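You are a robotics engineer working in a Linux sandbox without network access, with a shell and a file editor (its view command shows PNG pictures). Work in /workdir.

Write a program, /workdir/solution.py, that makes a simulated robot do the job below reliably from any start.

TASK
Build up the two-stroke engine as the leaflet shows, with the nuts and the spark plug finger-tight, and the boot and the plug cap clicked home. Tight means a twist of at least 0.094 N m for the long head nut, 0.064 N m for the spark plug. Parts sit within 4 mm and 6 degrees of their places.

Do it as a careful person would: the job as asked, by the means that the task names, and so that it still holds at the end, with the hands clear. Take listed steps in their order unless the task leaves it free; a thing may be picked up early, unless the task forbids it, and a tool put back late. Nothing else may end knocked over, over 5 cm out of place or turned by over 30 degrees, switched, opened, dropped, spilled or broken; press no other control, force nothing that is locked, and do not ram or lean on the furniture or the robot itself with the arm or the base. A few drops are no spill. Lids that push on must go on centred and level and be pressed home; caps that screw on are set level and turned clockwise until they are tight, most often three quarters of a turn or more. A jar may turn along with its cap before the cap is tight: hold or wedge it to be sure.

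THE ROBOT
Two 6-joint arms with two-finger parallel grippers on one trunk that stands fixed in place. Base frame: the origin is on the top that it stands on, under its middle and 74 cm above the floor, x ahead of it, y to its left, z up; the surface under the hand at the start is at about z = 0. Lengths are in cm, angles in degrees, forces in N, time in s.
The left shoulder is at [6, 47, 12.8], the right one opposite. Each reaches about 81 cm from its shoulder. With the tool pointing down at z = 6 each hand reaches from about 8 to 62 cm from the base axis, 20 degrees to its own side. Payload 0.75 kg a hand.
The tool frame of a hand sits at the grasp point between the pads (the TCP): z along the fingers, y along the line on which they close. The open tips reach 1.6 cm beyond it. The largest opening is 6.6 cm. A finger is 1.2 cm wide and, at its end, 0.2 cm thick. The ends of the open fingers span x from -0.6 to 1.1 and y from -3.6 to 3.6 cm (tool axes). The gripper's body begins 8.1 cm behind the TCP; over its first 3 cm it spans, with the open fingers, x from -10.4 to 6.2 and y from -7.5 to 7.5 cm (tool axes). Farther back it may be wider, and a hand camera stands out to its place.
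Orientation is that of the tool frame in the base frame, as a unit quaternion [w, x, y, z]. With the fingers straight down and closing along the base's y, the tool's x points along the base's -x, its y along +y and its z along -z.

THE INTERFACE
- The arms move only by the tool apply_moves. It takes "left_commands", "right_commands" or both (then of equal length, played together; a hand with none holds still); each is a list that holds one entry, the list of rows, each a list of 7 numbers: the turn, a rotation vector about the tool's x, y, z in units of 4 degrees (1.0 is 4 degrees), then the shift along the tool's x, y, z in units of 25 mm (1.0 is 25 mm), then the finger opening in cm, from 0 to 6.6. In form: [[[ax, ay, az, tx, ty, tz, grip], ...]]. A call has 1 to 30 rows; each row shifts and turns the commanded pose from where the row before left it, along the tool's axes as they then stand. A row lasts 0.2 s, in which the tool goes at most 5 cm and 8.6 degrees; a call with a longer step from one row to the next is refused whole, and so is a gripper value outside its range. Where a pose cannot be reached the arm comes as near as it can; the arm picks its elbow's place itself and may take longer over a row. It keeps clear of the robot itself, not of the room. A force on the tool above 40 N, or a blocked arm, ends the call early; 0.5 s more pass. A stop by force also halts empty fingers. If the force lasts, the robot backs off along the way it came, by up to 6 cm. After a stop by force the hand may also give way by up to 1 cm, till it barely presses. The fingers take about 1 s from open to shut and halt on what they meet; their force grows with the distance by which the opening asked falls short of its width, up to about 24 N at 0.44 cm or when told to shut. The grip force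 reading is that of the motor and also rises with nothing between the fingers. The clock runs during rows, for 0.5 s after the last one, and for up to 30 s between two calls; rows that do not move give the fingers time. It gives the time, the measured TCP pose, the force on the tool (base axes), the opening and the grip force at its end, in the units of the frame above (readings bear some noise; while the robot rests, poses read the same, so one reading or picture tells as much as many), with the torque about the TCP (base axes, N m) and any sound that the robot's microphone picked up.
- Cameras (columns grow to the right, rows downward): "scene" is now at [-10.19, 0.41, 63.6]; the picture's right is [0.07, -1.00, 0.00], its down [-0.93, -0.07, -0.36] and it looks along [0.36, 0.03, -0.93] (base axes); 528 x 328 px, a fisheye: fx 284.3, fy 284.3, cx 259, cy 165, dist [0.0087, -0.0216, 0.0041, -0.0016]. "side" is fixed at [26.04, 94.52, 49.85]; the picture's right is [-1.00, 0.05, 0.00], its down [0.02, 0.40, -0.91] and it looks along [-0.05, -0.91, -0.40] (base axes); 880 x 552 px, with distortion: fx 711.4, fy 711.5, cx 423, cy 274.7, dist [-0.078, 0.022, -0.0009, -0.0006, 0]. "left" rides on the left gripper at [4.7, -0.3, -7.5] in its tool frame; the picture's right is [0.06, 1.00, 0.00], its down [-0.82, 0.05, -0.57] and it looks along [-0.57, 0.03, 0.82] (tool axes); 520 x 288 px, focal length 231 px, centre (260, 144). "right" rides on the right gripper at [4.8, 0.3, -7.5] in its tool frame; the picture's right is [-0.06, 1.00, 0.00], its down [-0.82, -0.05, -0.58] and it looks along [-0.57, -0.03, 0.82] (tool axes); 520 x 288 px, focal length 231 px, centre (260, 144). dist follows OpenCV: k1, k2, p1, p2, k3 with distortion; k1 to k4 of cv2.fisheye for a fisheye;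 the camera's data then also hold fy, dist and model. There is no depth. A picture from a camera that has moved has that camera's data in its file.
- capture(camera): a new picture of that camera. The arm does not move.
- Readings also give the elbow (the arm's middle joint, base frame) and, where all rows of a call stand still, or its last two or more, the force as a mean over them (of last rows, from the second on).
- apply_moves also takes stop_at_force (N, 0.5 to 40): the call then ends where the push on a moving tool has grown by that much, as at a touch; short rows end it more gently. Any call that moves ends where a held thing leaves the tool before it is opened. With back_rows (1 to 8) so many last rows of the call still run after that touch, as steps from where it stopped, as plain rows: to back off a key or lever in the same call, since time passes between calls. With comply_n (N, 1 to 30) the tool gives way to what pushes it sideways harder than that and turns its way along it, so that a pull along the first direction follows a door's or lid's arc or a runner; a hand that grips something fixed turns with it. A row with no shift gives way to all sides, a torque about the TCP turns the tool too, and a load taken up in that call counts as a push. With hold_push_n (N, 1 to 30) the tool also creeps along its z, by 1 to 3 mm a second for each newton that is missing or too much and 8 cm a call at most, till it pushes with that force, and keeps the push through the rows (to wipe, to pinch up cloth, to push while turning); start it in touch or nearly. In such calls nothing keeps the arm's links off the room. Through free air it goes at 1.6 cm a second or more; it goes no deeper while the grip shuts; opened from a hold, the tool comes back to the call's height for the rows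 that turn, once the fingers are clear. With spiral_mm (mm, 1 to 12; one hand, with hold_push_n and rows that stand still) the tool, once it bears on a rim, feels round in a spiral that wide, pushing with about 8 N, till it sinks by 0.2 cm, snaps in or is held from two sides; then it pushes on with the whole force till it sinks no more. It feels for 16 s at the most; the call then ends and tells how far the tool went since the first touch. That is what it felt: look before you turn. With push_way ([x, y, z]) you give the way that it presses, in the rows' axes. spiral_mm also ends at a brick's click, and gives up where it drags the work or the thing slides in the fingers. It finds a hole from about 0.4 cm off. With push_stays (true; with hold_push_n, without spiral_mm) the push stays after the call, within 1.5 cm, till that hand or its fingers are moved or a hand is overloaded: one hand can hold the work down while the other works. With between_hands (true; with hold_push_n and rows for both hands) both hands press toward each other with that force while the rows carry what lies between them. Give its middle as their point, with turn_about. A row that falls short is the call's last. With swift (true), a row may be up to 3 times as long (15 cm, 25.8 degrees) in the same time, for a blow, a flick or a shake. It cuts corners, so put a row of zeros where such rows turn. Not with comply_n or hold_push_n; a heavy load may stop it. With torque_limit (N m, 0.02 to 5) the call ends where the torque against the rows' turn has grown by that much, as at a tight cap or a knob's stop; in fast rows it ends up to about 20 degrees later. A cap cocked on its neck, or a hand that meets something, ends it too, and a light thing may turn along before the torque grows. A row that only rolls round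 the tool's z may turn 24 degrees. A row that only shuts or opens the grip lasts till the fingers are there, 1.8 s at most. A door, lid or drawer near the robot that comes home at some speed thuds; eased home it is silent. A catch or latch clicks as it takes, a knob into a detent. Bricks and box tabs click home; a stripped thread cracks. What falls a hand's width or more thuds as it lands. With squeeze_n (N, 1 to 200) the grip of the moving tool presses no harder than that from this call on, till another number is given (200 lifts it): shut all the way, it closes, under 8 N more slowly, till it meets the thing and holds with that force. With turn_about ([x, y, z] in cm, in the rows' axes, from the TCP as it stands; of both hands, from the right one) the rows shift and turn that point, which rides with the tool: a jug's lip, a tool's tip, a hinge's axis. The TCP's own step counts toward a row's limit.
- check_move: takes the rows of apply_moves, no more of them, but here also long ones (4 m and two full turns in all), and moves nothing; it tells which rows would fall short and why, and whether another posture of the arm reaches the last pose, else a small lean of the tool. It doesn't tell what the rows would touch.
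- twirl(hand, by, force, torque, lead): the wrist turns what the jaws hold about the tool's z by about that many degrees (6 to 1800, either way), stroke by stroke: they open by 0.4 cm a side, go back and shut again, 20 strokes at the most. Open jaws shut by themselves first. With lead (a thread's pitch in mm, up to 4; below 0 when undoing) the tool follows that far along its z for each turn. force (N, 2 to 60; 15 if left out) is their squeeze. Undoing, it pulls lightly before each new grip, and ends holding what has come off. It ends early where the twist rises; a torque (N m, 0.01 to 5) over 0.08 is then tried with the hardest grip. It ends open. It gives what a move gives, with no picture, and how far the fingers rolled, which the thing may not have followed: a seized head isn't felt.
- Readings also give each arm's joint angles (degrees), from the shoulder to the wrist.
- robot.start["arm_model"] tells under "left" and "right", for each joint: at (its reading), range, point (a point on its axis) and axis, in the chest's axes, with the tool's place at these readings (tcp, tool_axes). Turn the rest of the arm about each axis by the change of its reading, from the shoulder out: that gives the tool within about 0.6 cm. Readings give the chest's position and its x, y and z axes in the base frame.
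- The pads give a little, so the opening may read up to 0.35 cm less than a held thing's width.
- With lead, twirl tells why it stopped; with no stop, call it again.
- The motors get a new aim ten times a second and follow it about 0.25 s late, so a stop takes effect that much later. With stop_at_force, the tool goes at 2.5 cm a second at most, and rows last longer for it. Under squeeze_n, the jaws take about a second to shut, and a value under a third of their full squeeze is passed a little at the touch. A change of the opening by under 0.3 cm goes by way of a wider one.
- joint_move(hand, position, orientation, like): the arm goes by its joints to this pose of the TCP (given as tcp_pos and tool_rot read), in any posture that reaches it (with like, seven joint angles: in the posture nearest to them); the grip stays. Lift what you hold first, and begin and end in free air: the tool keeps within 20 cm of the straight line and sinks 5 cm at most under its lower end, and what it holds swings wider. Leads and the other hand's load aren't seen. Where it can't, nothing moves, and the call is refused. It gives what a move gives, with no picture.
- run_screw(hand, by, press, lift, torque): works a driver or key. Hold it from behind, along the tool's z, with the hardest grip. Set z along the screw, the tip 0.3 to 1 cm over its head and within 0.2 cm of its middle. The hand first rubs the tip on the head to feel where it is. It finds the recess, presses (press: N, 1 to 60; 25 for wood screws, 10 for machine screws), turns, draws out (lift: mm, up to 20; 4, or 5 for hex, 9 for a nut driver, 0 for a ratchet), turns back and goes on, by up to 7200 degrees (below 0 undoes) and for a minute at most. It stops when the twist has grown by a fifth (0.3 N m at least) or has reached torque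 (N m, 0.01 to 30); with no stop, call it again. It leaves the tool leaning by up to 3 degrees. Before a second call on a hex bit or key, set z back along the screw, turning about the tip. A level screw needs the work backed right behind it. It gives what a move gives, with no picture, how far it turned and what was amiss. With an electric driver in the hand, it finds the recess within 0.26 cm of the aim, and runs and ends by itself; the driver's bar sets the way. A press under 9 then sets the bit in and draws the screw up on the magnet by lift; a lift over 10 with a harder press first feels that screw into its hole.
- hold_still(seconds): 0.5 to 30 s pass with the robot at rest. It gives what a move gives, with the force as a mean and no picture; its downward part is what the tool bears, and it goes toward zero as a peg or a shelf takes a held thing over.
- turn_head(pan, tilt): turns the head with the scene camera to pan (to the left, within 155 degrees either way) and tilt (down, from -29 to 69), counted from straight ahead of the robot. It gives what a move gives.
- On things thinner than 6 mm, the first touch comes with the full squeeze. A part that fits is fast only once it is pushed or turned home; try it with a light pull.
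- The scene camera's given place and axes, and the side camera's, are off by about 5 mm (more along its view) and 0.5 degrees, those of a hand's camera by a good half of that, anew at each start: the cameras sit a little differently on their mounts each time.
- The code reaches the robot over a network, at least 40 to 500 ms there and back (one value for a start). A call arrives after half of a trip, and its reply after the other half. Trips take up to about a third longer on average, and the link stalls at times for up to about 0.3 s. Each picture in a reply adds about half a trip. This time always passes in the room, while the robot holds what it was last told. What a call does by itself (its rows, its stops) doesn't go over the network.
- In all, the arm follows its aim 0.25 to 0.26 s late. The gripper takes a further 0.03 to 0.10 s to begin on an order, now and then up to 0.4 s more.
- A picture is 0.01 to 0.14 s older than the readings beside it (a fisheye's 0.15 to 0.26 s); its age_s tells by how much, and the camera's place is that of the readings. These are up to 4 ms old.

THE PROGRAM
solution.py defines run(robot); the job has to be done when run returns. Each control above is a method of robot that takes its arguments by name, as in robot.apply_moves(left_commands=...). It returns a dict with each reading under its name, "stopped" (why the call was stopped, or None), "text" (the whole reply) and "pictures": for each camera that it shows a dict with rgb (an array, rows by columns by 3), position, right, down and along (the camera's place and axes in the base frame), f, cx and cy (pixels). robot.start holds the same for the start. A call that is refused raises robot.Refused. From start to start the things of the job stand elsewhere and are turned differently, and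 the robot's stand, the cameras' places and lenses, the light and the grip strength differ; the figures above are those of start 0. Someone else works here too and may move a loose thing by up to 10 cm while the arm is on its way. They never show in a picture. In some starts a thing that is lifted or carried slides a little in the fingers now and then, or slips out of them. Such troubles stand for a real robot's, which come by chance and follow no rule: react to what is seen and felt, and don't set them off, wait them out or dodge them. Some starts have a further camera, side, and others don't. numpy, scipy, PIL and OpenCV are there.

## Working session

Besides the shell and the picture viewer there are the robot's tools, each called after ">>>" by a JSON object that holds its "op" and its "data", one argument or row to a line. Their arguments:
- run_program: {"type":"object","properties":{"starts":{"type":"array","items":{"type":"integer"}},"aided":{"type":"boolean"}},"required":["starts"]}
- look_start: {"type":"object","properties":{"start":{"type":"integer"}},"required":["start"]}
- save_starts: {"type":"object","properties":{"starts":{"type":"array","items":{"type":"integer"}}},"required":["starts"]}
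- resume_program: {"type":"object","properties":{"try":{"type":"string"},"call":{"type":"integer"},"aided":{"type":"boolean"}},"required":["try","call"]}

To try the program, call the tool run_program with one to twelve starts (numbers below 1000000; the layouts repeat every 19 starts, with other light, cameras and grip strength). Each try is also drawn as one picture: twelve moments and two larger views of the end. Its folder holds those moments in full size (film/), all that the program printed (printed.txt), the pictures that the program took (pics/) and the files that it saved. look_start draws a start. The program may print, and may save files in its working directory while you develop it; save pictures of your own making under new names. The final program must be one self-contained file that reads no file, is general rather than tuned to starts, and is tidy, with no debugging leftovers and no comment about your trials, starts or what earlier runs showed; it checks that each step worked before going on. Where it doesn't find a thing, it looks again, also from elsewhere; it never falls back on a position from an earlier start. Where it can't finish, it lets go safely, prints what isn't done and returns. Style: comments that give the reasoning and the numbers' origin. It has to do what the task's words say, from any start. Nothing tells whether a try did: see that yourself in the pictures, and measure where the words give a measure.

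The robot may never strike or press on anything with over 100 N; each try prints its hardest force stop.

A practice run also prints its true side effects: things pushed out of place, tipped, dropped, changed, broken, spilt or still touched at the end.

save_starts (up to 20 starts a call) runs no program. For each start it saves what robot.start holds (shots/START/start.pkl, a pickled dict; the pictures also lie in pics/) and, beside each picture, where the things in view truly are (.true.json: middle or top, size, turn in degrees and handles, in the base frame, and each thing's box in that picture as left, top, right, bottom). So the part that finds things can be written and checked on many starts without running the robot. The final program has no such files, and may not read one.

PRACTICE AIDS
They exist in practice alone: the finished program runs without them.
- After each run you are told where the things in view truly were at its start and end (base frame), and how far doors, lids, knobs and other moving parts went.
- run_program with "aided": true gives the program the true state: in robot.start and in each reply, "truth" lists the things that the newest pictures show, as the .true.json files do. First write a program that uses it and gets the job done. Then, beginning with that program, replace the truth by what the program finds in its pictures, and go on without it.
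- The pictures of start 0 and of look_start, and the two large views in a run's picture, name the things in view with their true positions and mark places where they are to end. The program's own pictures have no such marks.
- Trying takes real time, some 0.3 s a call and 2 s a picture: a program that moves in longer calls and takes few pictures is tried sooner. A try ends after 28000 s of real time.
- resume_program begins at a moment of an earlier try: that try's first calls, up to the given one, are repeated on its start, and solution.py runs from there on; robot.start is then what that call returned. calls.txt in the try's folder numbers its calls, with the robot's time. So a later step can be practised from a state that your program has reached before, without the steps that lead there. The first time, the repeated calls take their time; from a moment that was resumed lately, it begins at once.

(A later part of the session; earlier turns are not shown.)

```bash
cd /workdir; cat src/c_things.py src/e_arm.py src/f_scene.py
```

```text
# ======================================================================================
# The things, measured from close pictures. A part's frame has its origin under its middle and
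# the base frame's axes when the part sits in its place; the engine's is on the table under the bore.
# ======================================================================================

STUDS = [(2.1, 2.5), (-2.1, -2.5), (2.1, -2.5), (-2.1, 2.5)]    # crosswise, the order for the nuts
MAT_LOW, MAT_HIGH = np.array([-12, -38, 0]), np.array([14, 38, 0.9])
DECK, STUD_TOP, INLET = 11.2, 22.05, (0, 8.4, 8.57)
PEGS = (-17.5, -22.5, -27.5, -32.5)


def crankcase():
    case = dict(paint="grey", axis=0, sides=32)
    solids = [box(-6.5, 6.5, -11, 11, 0.9, 1.58, "blue"), box(-2.94, 2.94, -3.5, 3.5, 8, DECK, "grey"),
              rod(4.44, -3.55, 3.55, at=(0, 6.16), **case), rod(3.82, -5.52, -3.68, at=(0, 6.16), **case),
              rod(2.86, -3.2, 3.2, at=(-7.18, 4.96), **case), rod(1.91, 12.37, 15.9, "grey", sides=32),
              rod(2.07, DECK - 0.1, DECK + 0.01, "grey", sides=32),
              rod(0.8, DECK, 12.4, "grey", edged=False), rod(1.2, 3.5, 5.6, at=(0, 6.16), edged=False, **case)]
    # The inlet block is four walls round the pocket's floor.
    solids += [box(x0, x1, y0, y1, 1.58, top, "grey") for x0, x1, y0, y1, top in (
        (-2.36, 2.36, 3, 7.08, INLET[2]), (-2.36, 2.36, 9.73, 10.77, INLET[2]), (-1.53, 1.53, 7.08, 9.73, 5.9),
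        (-2.36, -1.53, 7.08, 9.73, INLET[2]), (1.53, 2.36, 7.08, 9.73, INLET[2]))]
    solids += [rod(0.28, DECK, STUD_TOP, "grey", at, sides=16) for at in STUDS]
    solids += [rod(0.64, 1.58, 2.07, "grey", (x, y), sides=12) for x in (-5.2, 5.2) for y in (-9.7, 9.7)]
    return Shape(solids, 0.2)


def bench():
    """The mat, and on it the crankcase's stops and the wooden holders and pegs."""
    solids = [box(*np.c_[MAT_LOW, MAT_HIGH].flat, "mat"), rod(1.3, 0.9, 2.3, "wood", (6.5, -29), bores=[(6.5, -29, 0.7)]),
              rod(0.45, 0.9, 1.25, "wood", (6.5, -34.5), sides=12)]
    for s in (-1, 1):
        solids += [box(6.62 * s, 8.07 * s, -5, 5, 0.9, 1.55, "wood"), box(-3.5, 3.5, 11.13 * s, 12.6 * s, 0.9, 1.55, "wood"),
                   box(-7.7, -4.3, 20 + 1.5 * s, 20 + 2.1 * s, 0.9, 3.4, "wood")]
        solids += [box(x - 1.05, x + 1.05, 30 + 2.4 * s, 30 + 3.2 * s, 0.9, 1.9, "wood") for x in (-6, 5.5)]
    for y in PEGS:
        solids += [rod(r, 0.9, top, "wood", (x, y), sides=12) for r, top, x in ((0.5, 1.8, -7.5), (0.24, 2.2, -7.5), (0.22, 1.25, -1.5))]
    return Shape(solids, 0.3)


def leaflet():
    """An A3 card that leans back by 30 degrees on its stand; its origin is at the lower edge."""
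    face = [(x, y, z) for y in (-21.2, 21.2) for x, z in ((0, 0.18), (15.24, 26.3), (15.26, 26.29), (0.02, 0.17))]
    return Shape([Solid(face, "grey"), box(0.3, 17, -21.2, 21.2, 0, 0.2, "grey", edged=False),
                  Solid([(x, y, z) for y in (-19, 19) for x, z in ((0.5, 0.1), (17, 0.1), (13, 21))], "grey", edged=False)], 0.4)


def holes(bore, stud):
    return [(0, 0, bore)] + [(x, y, stud) for x, y in STUDS]


def barrel():
    def stub(r, y0, y1):
        return Solid([(x, y, z) for x, z in ring(r, 24, 0, 2.03) for y in (y0, y1)], "grey")
    solids = [plate(5.8, 6.8, 0.6, 6.2, 6.6, "grey", bores=holes(2.02, 0.36)), plate(5.8, 6.8, 0.6, 0, 0.6, "grey"),
              stub(1.29, -3, -6.23), stub(1.53, -6.23, -6.8)]
    for i in range(6):
        fin = plate(5.8, 10.4, 0.9, 5.38 - 0.84 * i, 5.68 - 0.84 * i, "grey")
        # The three lower fins stop short of the exhaust stub.
        solids.append(fin if i < 3 else Solid(fin.points + np.outer(fin.points[:, 1] < 0, 1.8 * Y), "grey"))
    return Shape(solids + [box(-2.4, 2.4, -2.9, 2.9, 0.3, 6.15, "grey", edged=False)], 0.2)


def head():
    bores = holes(0.72, 0.37)
    solids = [plate(5.75, 10.35, 0.75, 0, 1.1, "grey"), rod(1.14, 1.1, 2.8, "grey", bores=bores[:1])]
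    solids += [rod(0.8, 1.1, 2.8, "grey", bore[:2], bores=[bore]) for bore in bores[1:]]
    fins = [(-2.72, 2.72, y) for y in (1.35, 3.69, 4.34, 4.98)] + [(-1.4, 1.4, 2.5), (0.9, 2.72, 0.45), (-2.72, -0.9, 0.45)]
    return Shape(solids + [box(x0, x1, s * y - 0.12, s * y + 0.12, 1.1, 2.7, "grey") for x0, x1, y in fins for s in (-1, 1)], 0.2)


def reed():
    corners = list(itertools.product((-1, 1), repeat=2))
    wedge = [(1.36 * x, half * y, z) for x, y in corners for half, z in ((1.15, 2.45), (1.15, 1.83), (0.2, 0))]
    flange = [((2.19 - bevel) * x, (2.29 - bevel) * y, z) for x, y in corners
              for bevel, z in ((0.14, 2.45), (0, 2.59), (0, 3.44), (0.14, 3.58))]
    return Shape([Solid(flange, "blue"), Solid(wedge, "blue"), lathe([(1.1, 3.58), (1.1, 4.64), (0.92, 4.8)], "blue"),
                  rod(0.79, 4.79, 4.805, "grey")], 0.15)


def boot():
    return Shape([rod(1.6, 0, 3.2, "grey", bores=[(0, 0, 1.15)]), rod(1.68, 0.38, 1.12, "grey", bores=[(0, 0, 1.6)])], 0.15)


def plug():
    return Shape([lathe([(0.56, 0), (0.65, 0.17), (0.65, 1.21)], "grey"), rod(0.94, 1.21, 1.4, "grey"), rod(0.765, 1.4, 1.755, "grey"),
                  rod(0.905, 1.755, 2.765, "grey", sides=6), rod(0.547, 2.765, 5.8, "grey"), rod(0.27, 5.8, 6.7, "grey")], 0.1)


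def cap():
    dome = [(0.92 * np.cos(a), 4.35 + np.sin(a)) for a in np.radians([0, 25, 50, 75])]
    return Shape([lathe([(0.92, 0)] + dome, "red")], 0.1)


def finger(side):
    """A finger in the tool's frame with the jaws shut. Its pad toes in by 6 degrees, so that the
    tip pinches first. Only the long edges near the tip are sharp enough to fit."""
    def section(z):
        return [(x, side * y, z) for x in (-0.11 - 0.36 * (1.6 - z), 0.87 + 0.197 * (1.6 - z))
                for y in (-0.018 + 0.1007 * (1.6 - z), 0.15 + 0.4515 * (1.6 - z))]
    shape = Shape([Solid(section(1.6) + section(-3.2), "grey"),
                   box(-2.6, 2.65, 0.4 * side, 2.9 * side, -6.2, -4.2, "grey", edged=False),
                   Solid(section(-3.1) + section(-4.5), "grey", edged=False)], 0.1)
    x, y, z = np.abs(shape.edge[:, 0] - 0.38), np.abs(shape.edge[:, 1]), shape.edge[:, 2]
    outer = y > 0.1 + 0.3 * (1.6 - z)
    shape.length = shape.length * (z > -2.2) * ((z > 1.55) | (x > 0.4) & (outer == (shape.edge[:, 0] > 0.38)))
    return shape


TABLE = np.array([39, 59])    # how far the table surely goes on from the engine
CRANKCASE, BENCH, LEAFLET, FINGERS = crankcase(), bench(), leaflet(), {side: finger(side) for side in (-1, 1)}
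HOLDERS = Shape(BENCH.solids[1:], 5)
SHAPES = {"reed block": reed(), "boot": boot(), "barrel": barrel(), "head": head(), "spark plug": plug(), "plug cap": cap(),
          "green gasket": Shape([plate(5.8, 7.0, 0.6, 0, 0.16, "green", bores=holes(2.12, 0.41))], 0.15),
          "copper gasket": Shape([plate(5.8, 6.6, 0.6, 0, 0.16, "copper", bores=holes(2.12, 0.41))], 0.15),
          "washer": Shape([rod(0.745, 0, 0.28, "brass", sides=32, bores=[(0, 0, 0.34)])], 0.08),
          "nut": Shape([rod(0.735, 0, 2.2, "grey", sides=6, bores=[(0, 0, 0.32)]),
                        lathe([(0.735, 2.2), (0.66, 2.28)], "grey", sides=6)], 0.08)}
STUB = Shape(SHAPES["barrel"].solids[2:4], 0.2)
WEIGHTS = {"barrel": 4.0, "head": 2.0, "reed block": 0.4, "spark plug": 0.4}    # N; the others are slight
# Where the mat's holders would have the gaskets and the washers. The other parts lie anywhere;
# they are looked for from big to small, since a small shape fits into any big patch.
HELD_READY = [("green gasket", (-6, 30, 1.9)), ("copper gasket", (5.5, 30, 1.9))] + [("washer", (-7.5, y, 1.8)) for y in PEGS]
SCATTERED = ["barrel", "head", "reed block", "plug cap", "boot", "spark plug", "nut", "nut", "nut", "nut"]


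@dataclass
class Kind:
    """How a part is gripped and built in."""
    on: str              # what it goes onto
    seat: tuple          # its origin there, in that thing's frame
    grips: list          # heights on its axis, each with its width and the directions for the jaws to close in
    turns: object        # the turns about its axis under which it looks the same
    entry: float         # how far over its seat it first meets what it goes onto
    let_go: float        # how far over its seat it is let go, or sits before it is pressed or screwed
    play: float          # how far it may be off sideways as it enters
    clicks: bool = False
    pitch: float = 0
    tight: float = 0     # N m, as the task asks


ROUND, HEX, TWO_WAYS = range(0, 360, 15), range(0, 360, 60), (0, 180)
# The gaskets are let go early because the hand's body would meet the studs, the washers
# because the fingertips would meet the fins. The plug's hexagon ends up out of reach between the nuts.
KINDS = {
    "reed block": Kind("crankcase", (0, 8.4, 6.25), [(3.0, 4.3, TWO_WAYS), (3.0, 4.5, (90, 270))], TWO_WAYS, 2.35, 0.1, 0.15),
    "boot": Kind("reed block", (0, 0, 3.67), [(1.9, 3.2, ROUND)], ROUND, 0.95, 0.2, 0.1, clicks=True),
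    "green gasket": Kind("crankcase", (0, 0, DECK), [(0.08, 5.8, TWO_WAYS)], TWO_WAYS, 10.85, 3, 0.11),
    "barrel": Kind("crankcase", (0, 0, 11.37), [(5.3, 5.8, TWO_WAYS)], (0,), 10.65, 0, 0.07),
    "copper gasket": Kind("crankcase", (0, 0, 17.97), [(0.08, 5.8, TWO_WAYS)], TWO_WAYS, 4.05, 1, 0.11),
    "head": Kind("crankcase", (0, 0, 18.14), [(0.85, 5.75, TWO_WAYS)], TWO_WAYS, 3.85, 0, 0.07),
    "washer": Kind("crankcase", (0, 0, 20.95), [(0.14, 1.49, ROUND)], ROUND, 1.05, 0.5, 0.045),
    "nut": Kind("crankcase", (0, 0, 21.25), [(1.1, 1.29, range(30, 360, 60)), (1.1, 1.49, HEX)], HEX, 0.8, 0.6, 0.05,
                pitch=0.1, tight=0.094),
    "spark plug": Kind("head", (0, 0, 1.6), [(3.8, 1.08, ROUND)], HEX, 1.2, 0.45, 0.08, pitch=0.125, tight=0.064),
    "plug cap": Kind("spark plug", (0, 0, 2.91), [(3.0, 1.84, ROUND)], ROUND, 3.8, 0.2, 0.08, clicks=True)}


# ======================================================================================
# An arm. Its joints stick, so it is steered joint by joint, each aim leading by the friction.
# ======================================================================================

# From the arm's model: shoulder to elbow (set off by CROOK degrees), on to the wrist, on to the TCP.
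UPPER_ARM, CROOK, FOREARM, HAND = 30.594, 11.31, 30.0, 20.0
# The joints' ranges, less a margin and less the stretched elbow and straight wrist.
JOINT_LOW, JOINT_HIGH = np.array([[-170, -99, 28, -168, 12, -169], [170, 66, 170, 168, 122, 169]])
DOWN = np.diag([-1.0, 1, -1])
WIDE = 6.6
PINCH = np.array([0.38, 0, 1.2])    # the middle of the pads' tips, in the tool's frame
STIFFNESS = np.array([3.6, 3.6, 3.2, 0.45, 0.55, 0.31])    # N m for a degree that a joint trails its aim
JITTER = np.array([0.07, 0.09, 0.11, 0.13, 0.13, 0.1])    # degrees by which a joint's short move misses
# What a joint's aim must lead it by, in degrees: four shares of the arm's weight that the motors
# don't bear, six pulls that change with the posture, and six frictions. Each arm learns its own.
DRAG = np.r_[0.2, 0.55, 0.4, -0.08, np.zeros(6), 0.28, 0.45, 0.42, 0.15, 0.15, 0.28]
DRAG_SPREAD = np.r_[0.15, 0.2, 0.15, 0.08, np.full(6, 0.2), 0.08, 0.12, 0.12, 0.07, 0.07, 0.07]


def about(axis, degrees):
    """Rotation matrices about one axis for any number of angles."""
    K = np.cross(np.eye(3), axis)
    a = np.radians(degrees)[..., None, None]
    return np.eye(3) + np.sin(a) * K + (1 - np.cos(a)) * (K @ K)


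def forward(shoulder, q):
    """The tool's poses and the elbow's places for joint angles q (..., 6)."""
    waist = about(Z, q[..., 0])
    elbow = shoulder + UPPER_ARM * (waist @ about(Y, q[..., 1] + CROOK))[..., 2]
    forearm = waist @ about(Y, q[..., 1] + q[..., 2])
    T = np.tile(np.eye(4), (*q.shape[:-1], 1, 1))
    T[..., :3, :3] = forearm @ about(Z, q[..., 3]) @ about(Y, q[..., 4]) @ about(Z, q[..., 5])
    T[..., :3, 3] = elbow + FOREARM * forearm[..., 2] + HAND * T[..., :3, 2]
    return T, elbow


def corner(side, other, opposite):
    """The angle between two sides of a triangle."""
    return np.degrees(np.arccos(np.clip((side ** 2 + other ** 2 - opposite ** 2) / (2 * side * other), -1, 1)))


def inverse(shoulder, T):
    """Joint angles, elbow up, for the tool's poses T (..., 4, 4); out of reach it is stretched."""
    def arc(y, x):
        return np.degrees(np.arctan2(y, x))
    x, y, z = np.moveaxis(T[..., :3, 3] - HAND * T[..., :3, 2] - shoulder, -1, 0)
    reach, lean = np.sqrt(x * x + y * y + z * z), arc(np.hypot(x, y), z)
    upper, fore = lean - corner(UPPER_ARM, reach, FOREARM) - CROOK, lean + corner(FOREARM, reach, UPPER_ARM)
    M = np.swapaxes(about(Z, arc(y, x)) @ about(Y, fore), -1, -2) @ T[..., :3, :3]
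    return np.stack([arc(y, x), upper, fore - upper, arc(M[..., 1, 2], M[..., 0, 2]),
                     arc(np.hypot(M[..., 0, 2], M[..., 1, 2]), M[..., 2, 2]), arc(M[..., 2, 1], -M[..., 2, 0])], -1)


def leeway(q):
    """Degrees to the nearest joint's limit; below zero the angles cannot be taken up."""
    return np.minimum(q - JOINT_LOW, JOINT_HIGH - q).min(-1)


def down(newtons):
    return np.r_[-newtons * Z, 0, 0, 0]


def read_pose(reply, side):
    w, x, y, z = reply[side + "_tool_rot"]
    return pose(reply[side + "_tcp_pos"], Rotation.from_quat([x, y, z, w]).as_matrix())


class Arm:
    def __init__(self, robot, side, belief):
        self.robot, self.side, self.load = robot, side, None
        self.shoulder = np.array([6, 47 if side == "left" else -47, 12.8])
        self.parking = pose((24, self.shoulder[1], 31), DOWN)    # above everything, out of the other's way
        # The true hand is off its readings by a constant error in each joint, a shift of the
        # base, and a small rest that changes with the posture. The camera sits a little off, too.
        self.errors = Unknown(belief, np.zeros(6), 1.8 ** 2 * np.eye(6))
        self.base = Unknown(belief, np.eye(4), spread(0.25, 0.03))
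        self.rest = Unknown(belief, np.zeros(6), spread(0.05, 0.12))
        self.lens = View(robot.start["pictures"][side])
        self.mount = Unknown(belief, inv(read_pose(robot.start, side)) @ self.lens.T, spread(0.3, 0.35))
        self.unknowns = [self.errors, self.base, self.rest, self.mount]
        self.drag, self.drag_doubt = DRAG.copy(), np.diag(DRAG_SPREAD ** 2)
        self.q, self.grip = None, WIDE
        self.note(robot.start)
        self.aim, self.adrift = self.q, True

    def note(self, reply):
        """Take the joint angles from a reply; the TCP's reading is the finer one and trims them."""
        self.reply, self.width = reply, reply[self.side + "_grip_width"]
        heard = re.findall(r"\b(snap|pop)\b", reply["text"].partition("heard:")[2]) if self.load else ()
        for sound in heard:
            self.load.clicked = sound == "snap"
        q = np.delete(reply[self.side + "_joint angles"], 2)
        if self.side == "left":
            q = q * (-1, 1, 1, -1, 1, -1)
        T = forward(self.shoulder, q)[0]
        weights = 1 / np.array([0.015] * 3 + [0.06] * 3)
        J, gap = self.jacobian(q, np.zeros(3)) * weights[:, None], offset(read_pose(reply, self.side), T) * weights
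< truncated lines 259-406 >
    body = [box(-1.8, 2.1, -7.6, 7.6, -10.3, -7.9, "grey"), box(-3.6, 3.2, -2.3, 2.3, -14, -9, "grey"),
            box(-11, -4, -2.7, 2.7, -14, -11.5, "grey"), box(-9.6, -7, -2.7, 2.7, -11.5, -9.9, "grey"),
            box(-3, 3, -3, 3, -22, -14, "grey")]
    body = [cover(solid, 1.6, 0.8) for solid in body] + [cover(box(2.5, 6.1, -0.9, 0.9, -9.2, -7.2, "grey"), 0.7, 0.3)]
    fine, coarse = cover(FINGERS[1].solids[0], 0.3, 0.1), cover(FINGERS[1].solids[0], 0.8, 0.3)
    return np.vstack(body), np.vstack([fine[fine[:, 2] > -0.2], coarse[coarse[:, 2] <= -0.2],
                                       cover(box(-2.5, 2.5, 0.6, 2.7, -7.5, -4.2, "grey"), 1.1, 0.5)])


BODY_POINTS, FINGER_POINTS = hand_points()


def hand_at(opening):
    finger = FINGER_POINTS + (0, opening / 2, 0, 0)
    return np.vstack([BODY_POINTS, finger, finger * (1, -1, 1, 1)])


HAND_CORNERS = hand_at(2)[ConvexHull(hand_at(2)[:, :3]).vertices]

# The robot's own fixed parts: the head's mast on its foot, and each arm's base with its box behind.
MAST = Shape([rod(5.3, 0, 7, "grey", edged=False), Solid([(x - 0.16 * z, y, z) for z in (5, 50) for x, y in ring(3)], "grey")], 5)
ARM_BASE = Shape([rod(11.4, 0, 1.5, "grey", sides=8, phase=22.5), rod(7, 0, 8, "grey"), rod(5, 8, 15, "grey"), box(-20, 0, -4.5, 4.5, 0, 5, "grey")], 5)


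class Room:
    """The obstacles for one arm at one moment, leaving out some things and, if alone, the other arm."""

    def __init__(self, scene, arm, without=(), alone=False):
        self.arm, self.bench, self.rng = arm, inv(scene.bench.T), scene.rng
        other = scene.other(arm)
        clouds = [place(t.T, t.shape.skin(0.8 if t.shape is LEAFLET else 0.3)) for t in scene.things
                  if t not in (scene.bench, arm.load, *without)]
        wood = BENCH.skin(0.3)
        clouds += [place(scene.bench.T, wood[wood[:, 2] > 1]), MAST.skin(1.0)]
        clouds += [ARM_BASE.skin(1.0) + a.shoulder * (1, 1, 0) for a in (arm, other)]
        self.tree = cKDTree(np.vstack(clouds))
        self.other = cKDTree(self.points(other, other.q[None], other.width, None)[0][0] + 1000 * alone * Z)

    @staticmethod
    def points(arm, q, opening, load):
        """Points on the forearm, the hand and what it holds (a shape and its pose), with their radii."""
        local = hand_at(opening)
        if load:
            skin = place(load[1], load[0].skin(0.7))
            local = np.vstack([local, np.c_[skin, np.full(len(skin), 0.2)]])
        T, elbow = forward(arm.shoulder, q + arm.errors.value)
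        wrist = T[:, :3, 3] - HAND * T[:, :3, 2]
        forearm = elbow[:, None] + (wrist - elbow)[:, None] * np.linspace(0, 1, 13)[:, None]
        points = np.concatenate([local[:, :3] @ np.swapaxes(T[:, :3, :3], 1, 2) + T[:, None, :3, 3], forearm], 1)
        return place(arm.base.value, points), np.r_[local[:, 3], np.full(13, 3.8)]

    def clearance(self, q, opening, load=None, enough=2.5, higher=0, slim=1):
        """The gap between the arm and everything else at each of the joint angles q (n, 6),
        with the table taken to be so much higher, and the points' radii scaled by slim."""
        points, radii = self.points(self.arm, q, opening, load)
        gap = np.empty(points.shape[:2])
        for part, radius in ((slice(None, -13), 0.8), (slice(-13, None), 3.8)):
            gap[:, part] = self.tree.query(points[:, part], distance_upper_bound=enough + radius)[0]
        on_bench = place(self.bench, points)
        beside = np.maximum(np.maximum(MAT_LOW - on_bench, on_bench - MAT_HIGH)[..., :2].max(-1), 0)
        over_mat = on_bench[..., 2] - MAT_HIGH[2]
        floor = np.minimum(on_bench[..., 2] - np.reshape(higher, (-1, 1)),
                           np.where(beside > 0, np.hypot(beside, np.maximum(over_mat, 0)), over_mat))
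        # Walls and doors may stand close beside and behind the robot, so it keeps over its table.
        walls = np.minimum(66 - np.abs(points[..., 1]), points[..., 0] + 22)
        gap = (np.minimum(np.minimum(gap, floor), walls) - np.where(radii < 1, slim, 1) * radii).min(1)
        return np.minimum(np.minimum(gap, enough), self.other.query(points[:, ::5], distance_upper_bound=11)[0].min(1) - 8)

    def route(self, goal, margin):
        """Corners of a way in joint space to goal that keeps the margin, or None. Near its two
        ends it may come as close as they are. It tries straight, then over the top, then at random."""
        arm, rng = self.arm, self.rng
        load = arm.load and (arm.load.shape, arm.load.value)
        ends, opening = np.array([arm.q, goal]), max(arm.width, arm.grip)
        gaps = self.clearance(ends, opening, load, margin)

        def free(a, b):
            q = np.linspace(a, b, 2 + int(travel(a, b) / max(margin, 1.5)))
            away = np.maximum(travel(q[:, None], ends) - 7, 0)
            need = np.minimum(margin, (gaps - 0.25 + 0.2 * away).min(1))
            # On the way it stays over the tallest part, since parts may not be where they were seen.
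            higher = np.minimum(0.5 * away.min(1), 7)
            return all((self.clearance(q[i::4], opening, load, margin, higher[i::4]) >= need[i::4]).all()
                       for i in range(min(4, len(q))))

        def lifted(q, height):
            higher = inverse(arm.shoulder, raised(forward(arm.shoulder, q)[0], height))
            return higher if leeway(higher) > 0 else np.clip(q - (0, 1.3 * height, 0, 0, 0, 0), JOINT_LOW, JOINT_HIGH)

        def shortened(way):
            if len(way) < 3:
                return way
            last = next(i for i in range(len(way) - 1, 0, -1) if i == 1 or free(way[0], way[i]))
            return way[:1] + shortened(way[last:])
        if free(*ends):
            return list(ends)
        trees = [[[q]] for q in ends]
        for attempt in range(400):
            mine, theirs = trees[attempt % 2], trees[1 - attempt % 2]
            if attempt < 8:
                way, target = mine[-1], lifted(mine[0][0], 5 + 6 * (attempt // 2))
            else:
                target = ends[0] + rng.random() * (ends[1] - ends[0]) + rng.normal(size=6) * (20, 25, 25, 20, 20, 25) - (0, 15, 0, 0, 0, 0)
                target = np.clip(target, JOINT_LOW, JOINT_HIGH)
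                way = min(mine, key=lambda w: travel(w[-1], target))
                target = way[-1] + (target - way[-1]) * min(1, 30 / travel(way[-1], target))
            if free(way[-1], target):
                mine.append(way + [target])
                for meeting in sorted(theirs, key=lambda w: travel(w[-1], target))[:3]:
                    if free(target, meeting[-1]):
                        whole = mine[-1] + meeting[::-1]
                        return shortened(whole[::-1] if attempt % 2 else whole)
        return None


def travel(a, b):
    """About how many cm the hand moves between two sets of joint angles."""
    return length((a - b) * (0.9, 0.9, 0.7, 0.4, 0.45, 0.22))


class Scene:
    def __init__(self, robot):
        self.robot, self.belief, self.things, self.rng = robot, Belief(), [], np.random.default_rng(0)
        self.arms = [Arm(robot, side, self.belief) for side in ("left", "right")]
        self.head = Unknown(self.belief, np.eye(4), spread(0.6, 0.5))    # the scene camera
        self.seeming = Unknown(self.belief, np.zeros(6), spread(0, 0))    # how far off a thing only looks
        self.bench = self.crankcase = None
        self.margin = 5.0    # cm that the arms keep off things; less once they are calibrated
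        self.mishaps = 0     # in the present step

    def other(self, arm):
        return self.arms[arm is self.arms[0]]

    def add(self, name, shape, T, covariance):
        self.things.append(Thing(self.belief, name, shape, T, covariance))
        return self.things[-1]

    def floor(self, points):
        """The height of the mat or the table under the points."""
        p = place(inv(self.bench.T), points)[..., :2]
        return self.bench.T[2, 3] + MAT_HIGH[2] * ((p > MAT_LOW[:2]) & (p < MAT_HIGH[:2])).all(-1)

    def move(self, arm, goal, speed=4.5):
        """Take the arm round the obstacles to the joint angles goal, by up to speed cm a row."""
        if arm.adrift:
            arm.sync()
        way = Room(self, arm).route(goal, self.margin) if leeway(goal) > -3 else None
        if way is None:
            raise Trouble(f"the {arm.side} arm finds no way")
        path = []
        for a, b in zip(way, way[1:]):
            # Speed up and slow down within about three rows.
            count = 3 + int(max(travel(a, b) / speed, np.abs(a - b).max() / (4 * speed)))
            pace = np.minimum(np.minimum(np.arange(count), np.arange(count)[::-1]) + 0.5, 2.5).cumsum()
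            path += list(a + np.outer(pace / pace[-1], b - a))
        arm.follow(path, swift=True)

    def parked(self, arm):
        return travel(arm.q, arm.joints(arm.parking)) < 8

    def park(self, arm):
        if not self.parked(arm):
            self.move(arm, arm.joints(arm.parking))

    def go(self, arm, T, speed=4.5):
        """Take the tool to the pose T. One arm works at a time, so the other is parked first."""
        self.park(self.other(arm))
        self.move(arm, arm.joints(T), speed)

    def overview(self):
        """A picture from the head, whose camera is off by about 5 mm and half a degree."""
        view = View(self.robot.capture(camera="scene")["pictures"]["scene"])
        self.head.reset(view.T, spread(0.6, 0.5))
        return view

    def look(self, arm, wanted=None, fingers=False):
        """Take a picture with the hand's camera and learn from the known things in it.
        Returns the view, whose scores tell how well each thing was borne out."""
        view = View(self.robot.capture(camera=arm.side)["pictures"][arm.side])
        self.study(view, arm, wanted, fingers)
        return view

    def study(self, view, arm, wanted=None, fingers=False):
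        """Fit the held part, the biggest things in the view, and those wanted; arm None is the head.
        wanted gives for each thing the covariance of how it may have moved."""
        camera, errors = (arm.camera, arm.unknowns) if arm else (lambda: self.head.value, [self.head])
        held, slack = [arm.load] if arm and arm.load else [], dict(wanted or {})
        for thing in held:
            # It may have slid between the pads, swung about them, or rolled if it is round.
            slack[thing] = pivoted(np.diag([0.3, 0.03, 0.35, 1, 5, 1.5]) ** 2, PINCH - thing.value[:3, 3])
            slack[thing][3:, 3:] += np.outer(*[thing.value[:3, 2]] * 2) * 10 ** 2 * (len(KINDS[thing.name].turns) > 2)

        def jaw(side):
            return inv(arm.mount.value) @ pose((0, side * arm.width / 2, 0))

        def seen(thing):
            return inv(arm.mount.value) @ thing.value if thing in held else inv(camera()) @ thing.T

        def size(thing):
            middle = place(seen(thing), thing.shape.middle)
            return thing.shape.radius / length(middle) * view.inside(view.project(middle), -60)

        def hiding(thing):
            return ([(FINGERS[side], jaw(side)) for side in FINGERS if arm]
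                    + [(t.shape, seen(t)) for t in self.things if t is not thing])
        for side in FINGERS if fingers else ():
            self.measure(view, FINGERS[side], lambda: jaw(side), [arm.mount], [])
        # Big, well-known things come first: they fix the camera for the small ones.
        rest = sorted((t for t in self.things if t not in (self.crankcase, self.bench, *slack)), key=size)
        landmarks = [self.crankcase, self.bench] + [t for t in rest[::-1][:4] if size(t) > 0.03]
        for thing in dict.fromkeys([*held, *landmarks, *slack]):
            thing.loosen(spread(0.005, 0.01) * (thing is not self.bench))
            unknowns = [thing, arm.mount] if thing in held else [thing, *errors]
            view.scores[thing] = self.measure(view, thing.shape, lambda: seen(thing), unknowns, hiding(thing), slack.get(thing))
        view.T = camera()
        view.on_bench = inv(self.bench.T) @ view.T
        view.fingers = [(FINGERS[side], jaw(side)) for side in FINGERS if arm]

    def measure(self, view, shape, seen, unknowns, others, slack=None):
        """Fit a shape whose pose in the camera's frame is seen(), and learn from it. Returns the share
        of its outline that was found. With slack, the first unknown is also taken to have jumped,
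        and that is believed if it fits clearly better."""
        def chain():
            return nudged(seen(), self.seeming.value)
        # Blur and glints shift an outline by up to a pixel, so a small thing's size tells little of its distance.
        line = np.r_[place(seen(), shape.middle), 0, 0, 0]
        line *= 0.8 * length(line) / (view.f[0] * shape.radius) * (shape.radius < 3.8)
        self.seeming.reset(np.zeros(6), np.outer(line, line))
        unknowns = [*unknowns, self.seeming]
        score, d, H = self.fit(view, shape, chain, unknowns, others, 20)
        if slack is not None:
            before = self.belief.covariance.copy()
            unknowns[0].loosen(slack)
            jumped = self.fit(view, shape, chain, unknowns, others, 0)
            if jumped[0] > max(score + 0.05, 0.25):
                say('    jumped',unknowns[0].name,round(score,2),round(jumped[0],2),jumped[1])
                score, d, H = jumped
            else:
                self.belief.covariance = before
        if score > 0.25:
            self.belief.learn(chain, unknowns, d, H)
        return score

    def fit(self, view, shape, chain, unknowns, others, caution):
        """The score, nudge and information of the best fit within the present doubt. Short outlines
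        match by chance: it takes 25 pixels, and caution pixels for each pixel of doubt."""
        outline = Outline(view, shape, chain(), others, 800)
        if outline.weight.sum() < 25:
            return 0.0, None, None
        T, _, covariance = self.belief.linear(chain, unknowns)
        information = np.linalg.inv(covariance)
        J = outline.misfit(T, 1)[2]
        doubt = np.sqrt(np.average(((J @ covariance) * J).sum(1), weights=outline.weight))
        if outline.weight.sum() < caution * doubt:
            return 0.0, None, None
        starts = [np.zeros(6)]
        if doubt > 1:
            rough = Outline(view, shape, T, others, 150)
            starts += list(search(lambda d, blur: rough.score(many_nudged(T, d), blur), covariance,
                                  1200 if doubt < 5 else 3000, 3))
        fits = [refine(outline, T, d, information, (2.5, 2, 1.5)) for d in starts]
        d, H = max(fits, key=lambda fit: outline.score(nudged(T, fit[0])) - 0.004 * fit[0] @ information @ fit[0])
        if doubt > 1:
            outline = Outline(view, shape, nudged(T, d), others, 800)
            d, H = refine(outline, T, d, information, (2, 1.5, 1.5))
        return float(outline.score(nudged(T, d))), d, H
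```

```bash
cd /workdir; sed -n 95,240p src/e_arm.py; sed -n 1,22p src/f_scene.py
```

```text
        q = np.delete(reply[self.side + "_joint angles"], 2)
        if self.side == "left":
            q = q * (-1, 1, 1, -1, 1, -1)
        T = forward(self.shoulder, q)[0]
        weights = 1 / np.array([0.015] * 3 + [0.06] * 3)
        J, gap = self.jacobian(q, np.zeros(3)) * weights[:, None], offset(read_pose(reply, self.side), T) * weights
        q = q + np.linalg.solve(J.T @ J + np.eye(6) / 0.04 ** 2, J.T @ gap)
        if self.q is not None:
            keep = np.exp(-length(q - self.q) / 25)
            self.rest.value = self.rest.value * keep
            self.rest.loosen((1 - keep ** 2) * spread(0.05, 0.12), keep)
            keep = np.r_[np.ones(4), np.full(6, 0.99 * keep ** 0.4), np.ones(6)]
            self.drag = self.drag * keep
            self.drag_doubt = self.drag_doubt * np.outer(keep, keep) + np.diag((1 - keep ** 2) * DRAG_SPREAD ** 2)
        self.q = q

    def jacobian(self, q, point):
        """The nudge of a point of the tool for one degree of each joint."""
        T = forward(self.shoulder, q + np.vstack([np.zeros(6), 1e-4 * np.eye(6)]))[0] @ pose(point)
        return np.array([slight(moved, T[0]) for moved in T[1:]]).T / 1e-4

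    def tool(self):
        """The true pose of the tool, as far as it is known."""
        return nudged(self.base.value @ forward(self.shoulder, self.q + self.errors.value)[0], self.rest.value)

    def camera(self):
        return self.tool() @ self.mount.value

    def joints(self, T):
        """The readings at which the tool truly has the pose or poses T."""
        T = np.array(T)
        T[..., :3, 3] -= self.rest.value[:3]
        T[..., :3, :3] = turn(-self.rest.value[3:]) @ T[..., :3, :3]
        return inverse(self.shoulder, inv(self.base.value) @ T) - self.errors.value

    def within_reach(self, T):
        """The pose or poses T, tipped about the pinch toward the shoulder as far as the elbow needs."""
        reach = (UPPER_ARM + FOREARM) * np.cos(np.radians(JOINT_LOW[2] + 4 + self.errors.value[2] - CROOK) / 2)
        T, away = T @ pose(PINCH), T[..., :3, 3] - place(self.base.value, self.shoulder)
        now = corner(1, 1, length(unit(away) - T[..., :3, 2]))
        tips = np.maximum(now - corner(length(away), HAND, reach), 0)[..., None] * unit(np.cross(T[..., :3, 2], away))
        T[..., :3, :3] = Rotation.from_rotvec(tips, degrees=True).as_matrix() @ T[..., :3, :3]
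        return T @ pose(-PINCH)

    def send(self, aims, **options):
        """Play one row for each aim, more where a step is too long. False if a torque limit ended it."""
        rows, longest = [], np.array([4.6, 8]) * (3 if options.get("swift") else 1)
        for aim in aims:
            for parts in itertools.count(1):
                T = forward(self.shoulder, np.linspace(self.aim, aim, parts + 1))[0]
                steps = [(step[:3, 3], rotvec(step)) for step in np.linalg.inv(T[:-1]) @ T[1:]]
                if (length(steps) < longest).all():
                    break
            rows += [[*map(float, spin / 4), *map(float, shift / 2.5), float(self.grip)] for shift, spin in steps]
            self.aim = aim
        for i in range(0, len(rows), 30):
            reply = self.robot.apply_moves(**{self.side + "_commands": [rows[i:i + 30]]}, **options)
            self.note(reply)
            if reply["stopped"] or "short by" in reply["text"]:
                # The robot has put its aim somewhere near the hand, we don't know just where.
                self.aim, self.adrift = self.q, True
                if "torque_limit" in options and "torque" in str(reply["stopped"]):
                    return False
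                raise Trouble(f"the {self.side} arm stopped: {reply['stopped'] or 'out of reach'}")
        return True

    def sync(self):
        """In free air, a joint move to where the hand is makes its aim known again."""
        aim = self.q + self.lead(self.q)
        T = forward(self.shoulder, aim)[0]
        x, y, z, w = Rotation.from_matrix(T[:3, :3]).as_quat().tolist()
        try:
            self.note(self.robot.joint_move(hand=self.side, position=T[:3, 3].tolist(), orientation=[w, x, y, z],
                                            like=list(self.reply[self.side + "_joint angles"])))
        except self.robot.Refused:
            return    # too near something; the next occasion will do
        self.aim, self.adrift = aim, False

    def drag_terms(self, q, way):
        """The factors of the drag's entries for each joint, at q and moving that way (-1, 0 or 1)."""
        T, elbow = forward(self.shoulder, q + np.vstack([np.zeros(6), 1e-3 * np.eye(6)]))
        heights = np.c_[elbow[:, 2] / 30, (T[:, 2, 3] - HAND * T[:, 2, 2]) / 30, T[:, 2, 2], T[:, 2, 0]]
        levers = (heights[1:] - heights[0]) / np.radians(1e-3)
        levers[:3, 2:] *= STIFFNESS[4] / STIFFNESS[1]
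        return np.c_[levers, np.eye(6), np.diag(way)]

    def lead(self, q, way=np.zeros(6), push=np.zeros(6)):
        """How far the aims must lead q for the hand to bear its load and give a push (N and N m)."""
        wrench = np.r_[(push[:3] + (self.load.weight if self.load else 0) * Z) * np.degrees(0.01), push[3:]]
        return self.drag_terms(q, way) @ self.drag + wrench @ self.jacobian(q, PINCH) / STIFFNESS

    def follow(self, path, push=None, **options):
        """Take the joints through path, a row for each entry, and end with no lead for friction
        left, so that they do not creep on. With no push it is free air, where a miss teaches the drag."""
        steps = np.diff(path, axis=0, prepend=[self.q])
        if np.abs(steps).max() > 35:
            raise Trouble(f"the {self.side} wrist would have to flip")
        ways = np.sign(steps) * (np.abs(steps) > 0.003)
        wrench = np.zeros(6) if push is None else np.asarray(push, float)
        aims = [q + self.lead(q, way, wrench) for q, way in zip(path, ways)]
        done = self.send([*aims, aims[-1], path[-1] + self.lead(path[-1], push=wrench)], **options)
        if done and push is None:
            moved = ways[-1] != 0
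            A, miss = self.drag_terms(self.q, ways[-1])[moved], (aims[-1] - self.q - self.lead(self.q, ways[-1]))[moved]
            gain = self.drag_doubt @ A.T @ np.linalg.inv(A @ self.drag_doubt @ A.T + 0.15 ** 2 * np.eye(len(A)))
            self.drag, self.drag_doubt = self.drag + gain @ np.clip(miss, -0.7, 0.7), self.drag_doubt - gain @ A @ self.drag_doubt
        return done

    def line(self, T, speed=1.0, **options):
        """Move the tool straight to T by speed cm a row, slowing at the end."""
        here = self.tool()
        d = offset(T, here)
        count = 1 + int(1.5 * max(length(d[:3]), length(d[3:]) / 4) / speed)
        shares = np.sin(np.linspace(0, np.pi / 2, count + 1)[1:])
        return self.follow(self.joints(many_nudged(here, np.outer(shares, d))), **options)

    def gap(self, T, point):
        return offset(T @ pose(point), self.tool() @ pose(point))

    def step(self, T, point, tolerance, **options):
        """Move a point of the tool, and its axes, toward where they are in T. tolerance holds six
        lengths and angles that count alike. Every joint that moves ends a little off, so only those
        move that are expected to do more good than harm. False if there are none."""
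        gap = self.gap(T, point) / tolerance
        J = self.jacobian(self.q + self.errors.value, point) / np.array(tolerance)[:, None]
        best, change = gap @ gap - 0.5, None
        for chosen in list(itertools.product((0, 1), repeat=6))[1:]:
            turns = np.linalg.lstsq(J * chosen, gap, rcond=None)[0]
            loss = ((gap - J @ turns) ** 2).sum() + ((JITTER * J * chosen) ** 2).sum()
            if loss < best and np.abs(turns).max() < 10:
                best, change = loss, turns * chosen
        return change is not None and self.follow([self.q + 0.6 * change, self.q + change], **options)

    def settle(self, T, point, tolerance, tries=6):
        """Take steps till the point is within tolerance or none would help. Returns the gap left."""
        for _ in range(tries):
            if np.abs(self.gap(T, point) / tolerance).max() < 1 or not self.step(T, point, tolerance):
                break
        return self.gap(T, point)

    def jaws(self, opening, **options):
        self.grip = float(np.clip(opening, 0, WIDE))
        return self.send([self.aim] * 2, **options)


# ======================================================================================
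# The scene: looking at the things, and moving a hand among them without touching any.
# ======================================================================================

def hand_points():
    """Points on the gripper and a finger, each with the radius that covers the gaps between them."""
    def cover(solid, spacing, radius):
        points = solid.skin(spacing)
        return np.c_[points, np.full(len(points), radius)]
    body = [box(-1.8, 2.1, -7.6, 7.6, -10.3, -7.9, "grey"), box(-3.6, 3.2, -2.3, 2.3, -14, -9, "grey"),
            box(-11, -4, -2.7, 2.7, -14, -11.5, "grey"), box(-9.6, -7, -2.7, 2.7, -11.5, -9.9, "grey"),
            box(-3, 3, -3, 3, -22, -14, "grey")]
    body = [cover(solid, 1.6, 0.8) for solid in body] + [cover(box(2.5, 6.1, -0.9, 0.9, -9.2, -7.2, "grey"), 0.7, 0.3)]
    fine, coarse = cover(FINGERS[1].solids[0], 0.3, 0.1), cover(FINGERS[1].solids[0], 0.8, 0.3)
    return np.vstack(body), np.vstack([fine[fine[:, 2] > -0.2], coarse[coarse[:, 2] <= -0.2],
                                       cover(box(-2.5, 2.5, 0.6, 2.7, -7.5, -4.2, "grey"), 1.1, 0.5)])


BODY_POINTS, FINGER_POINTS = hand_points()
```

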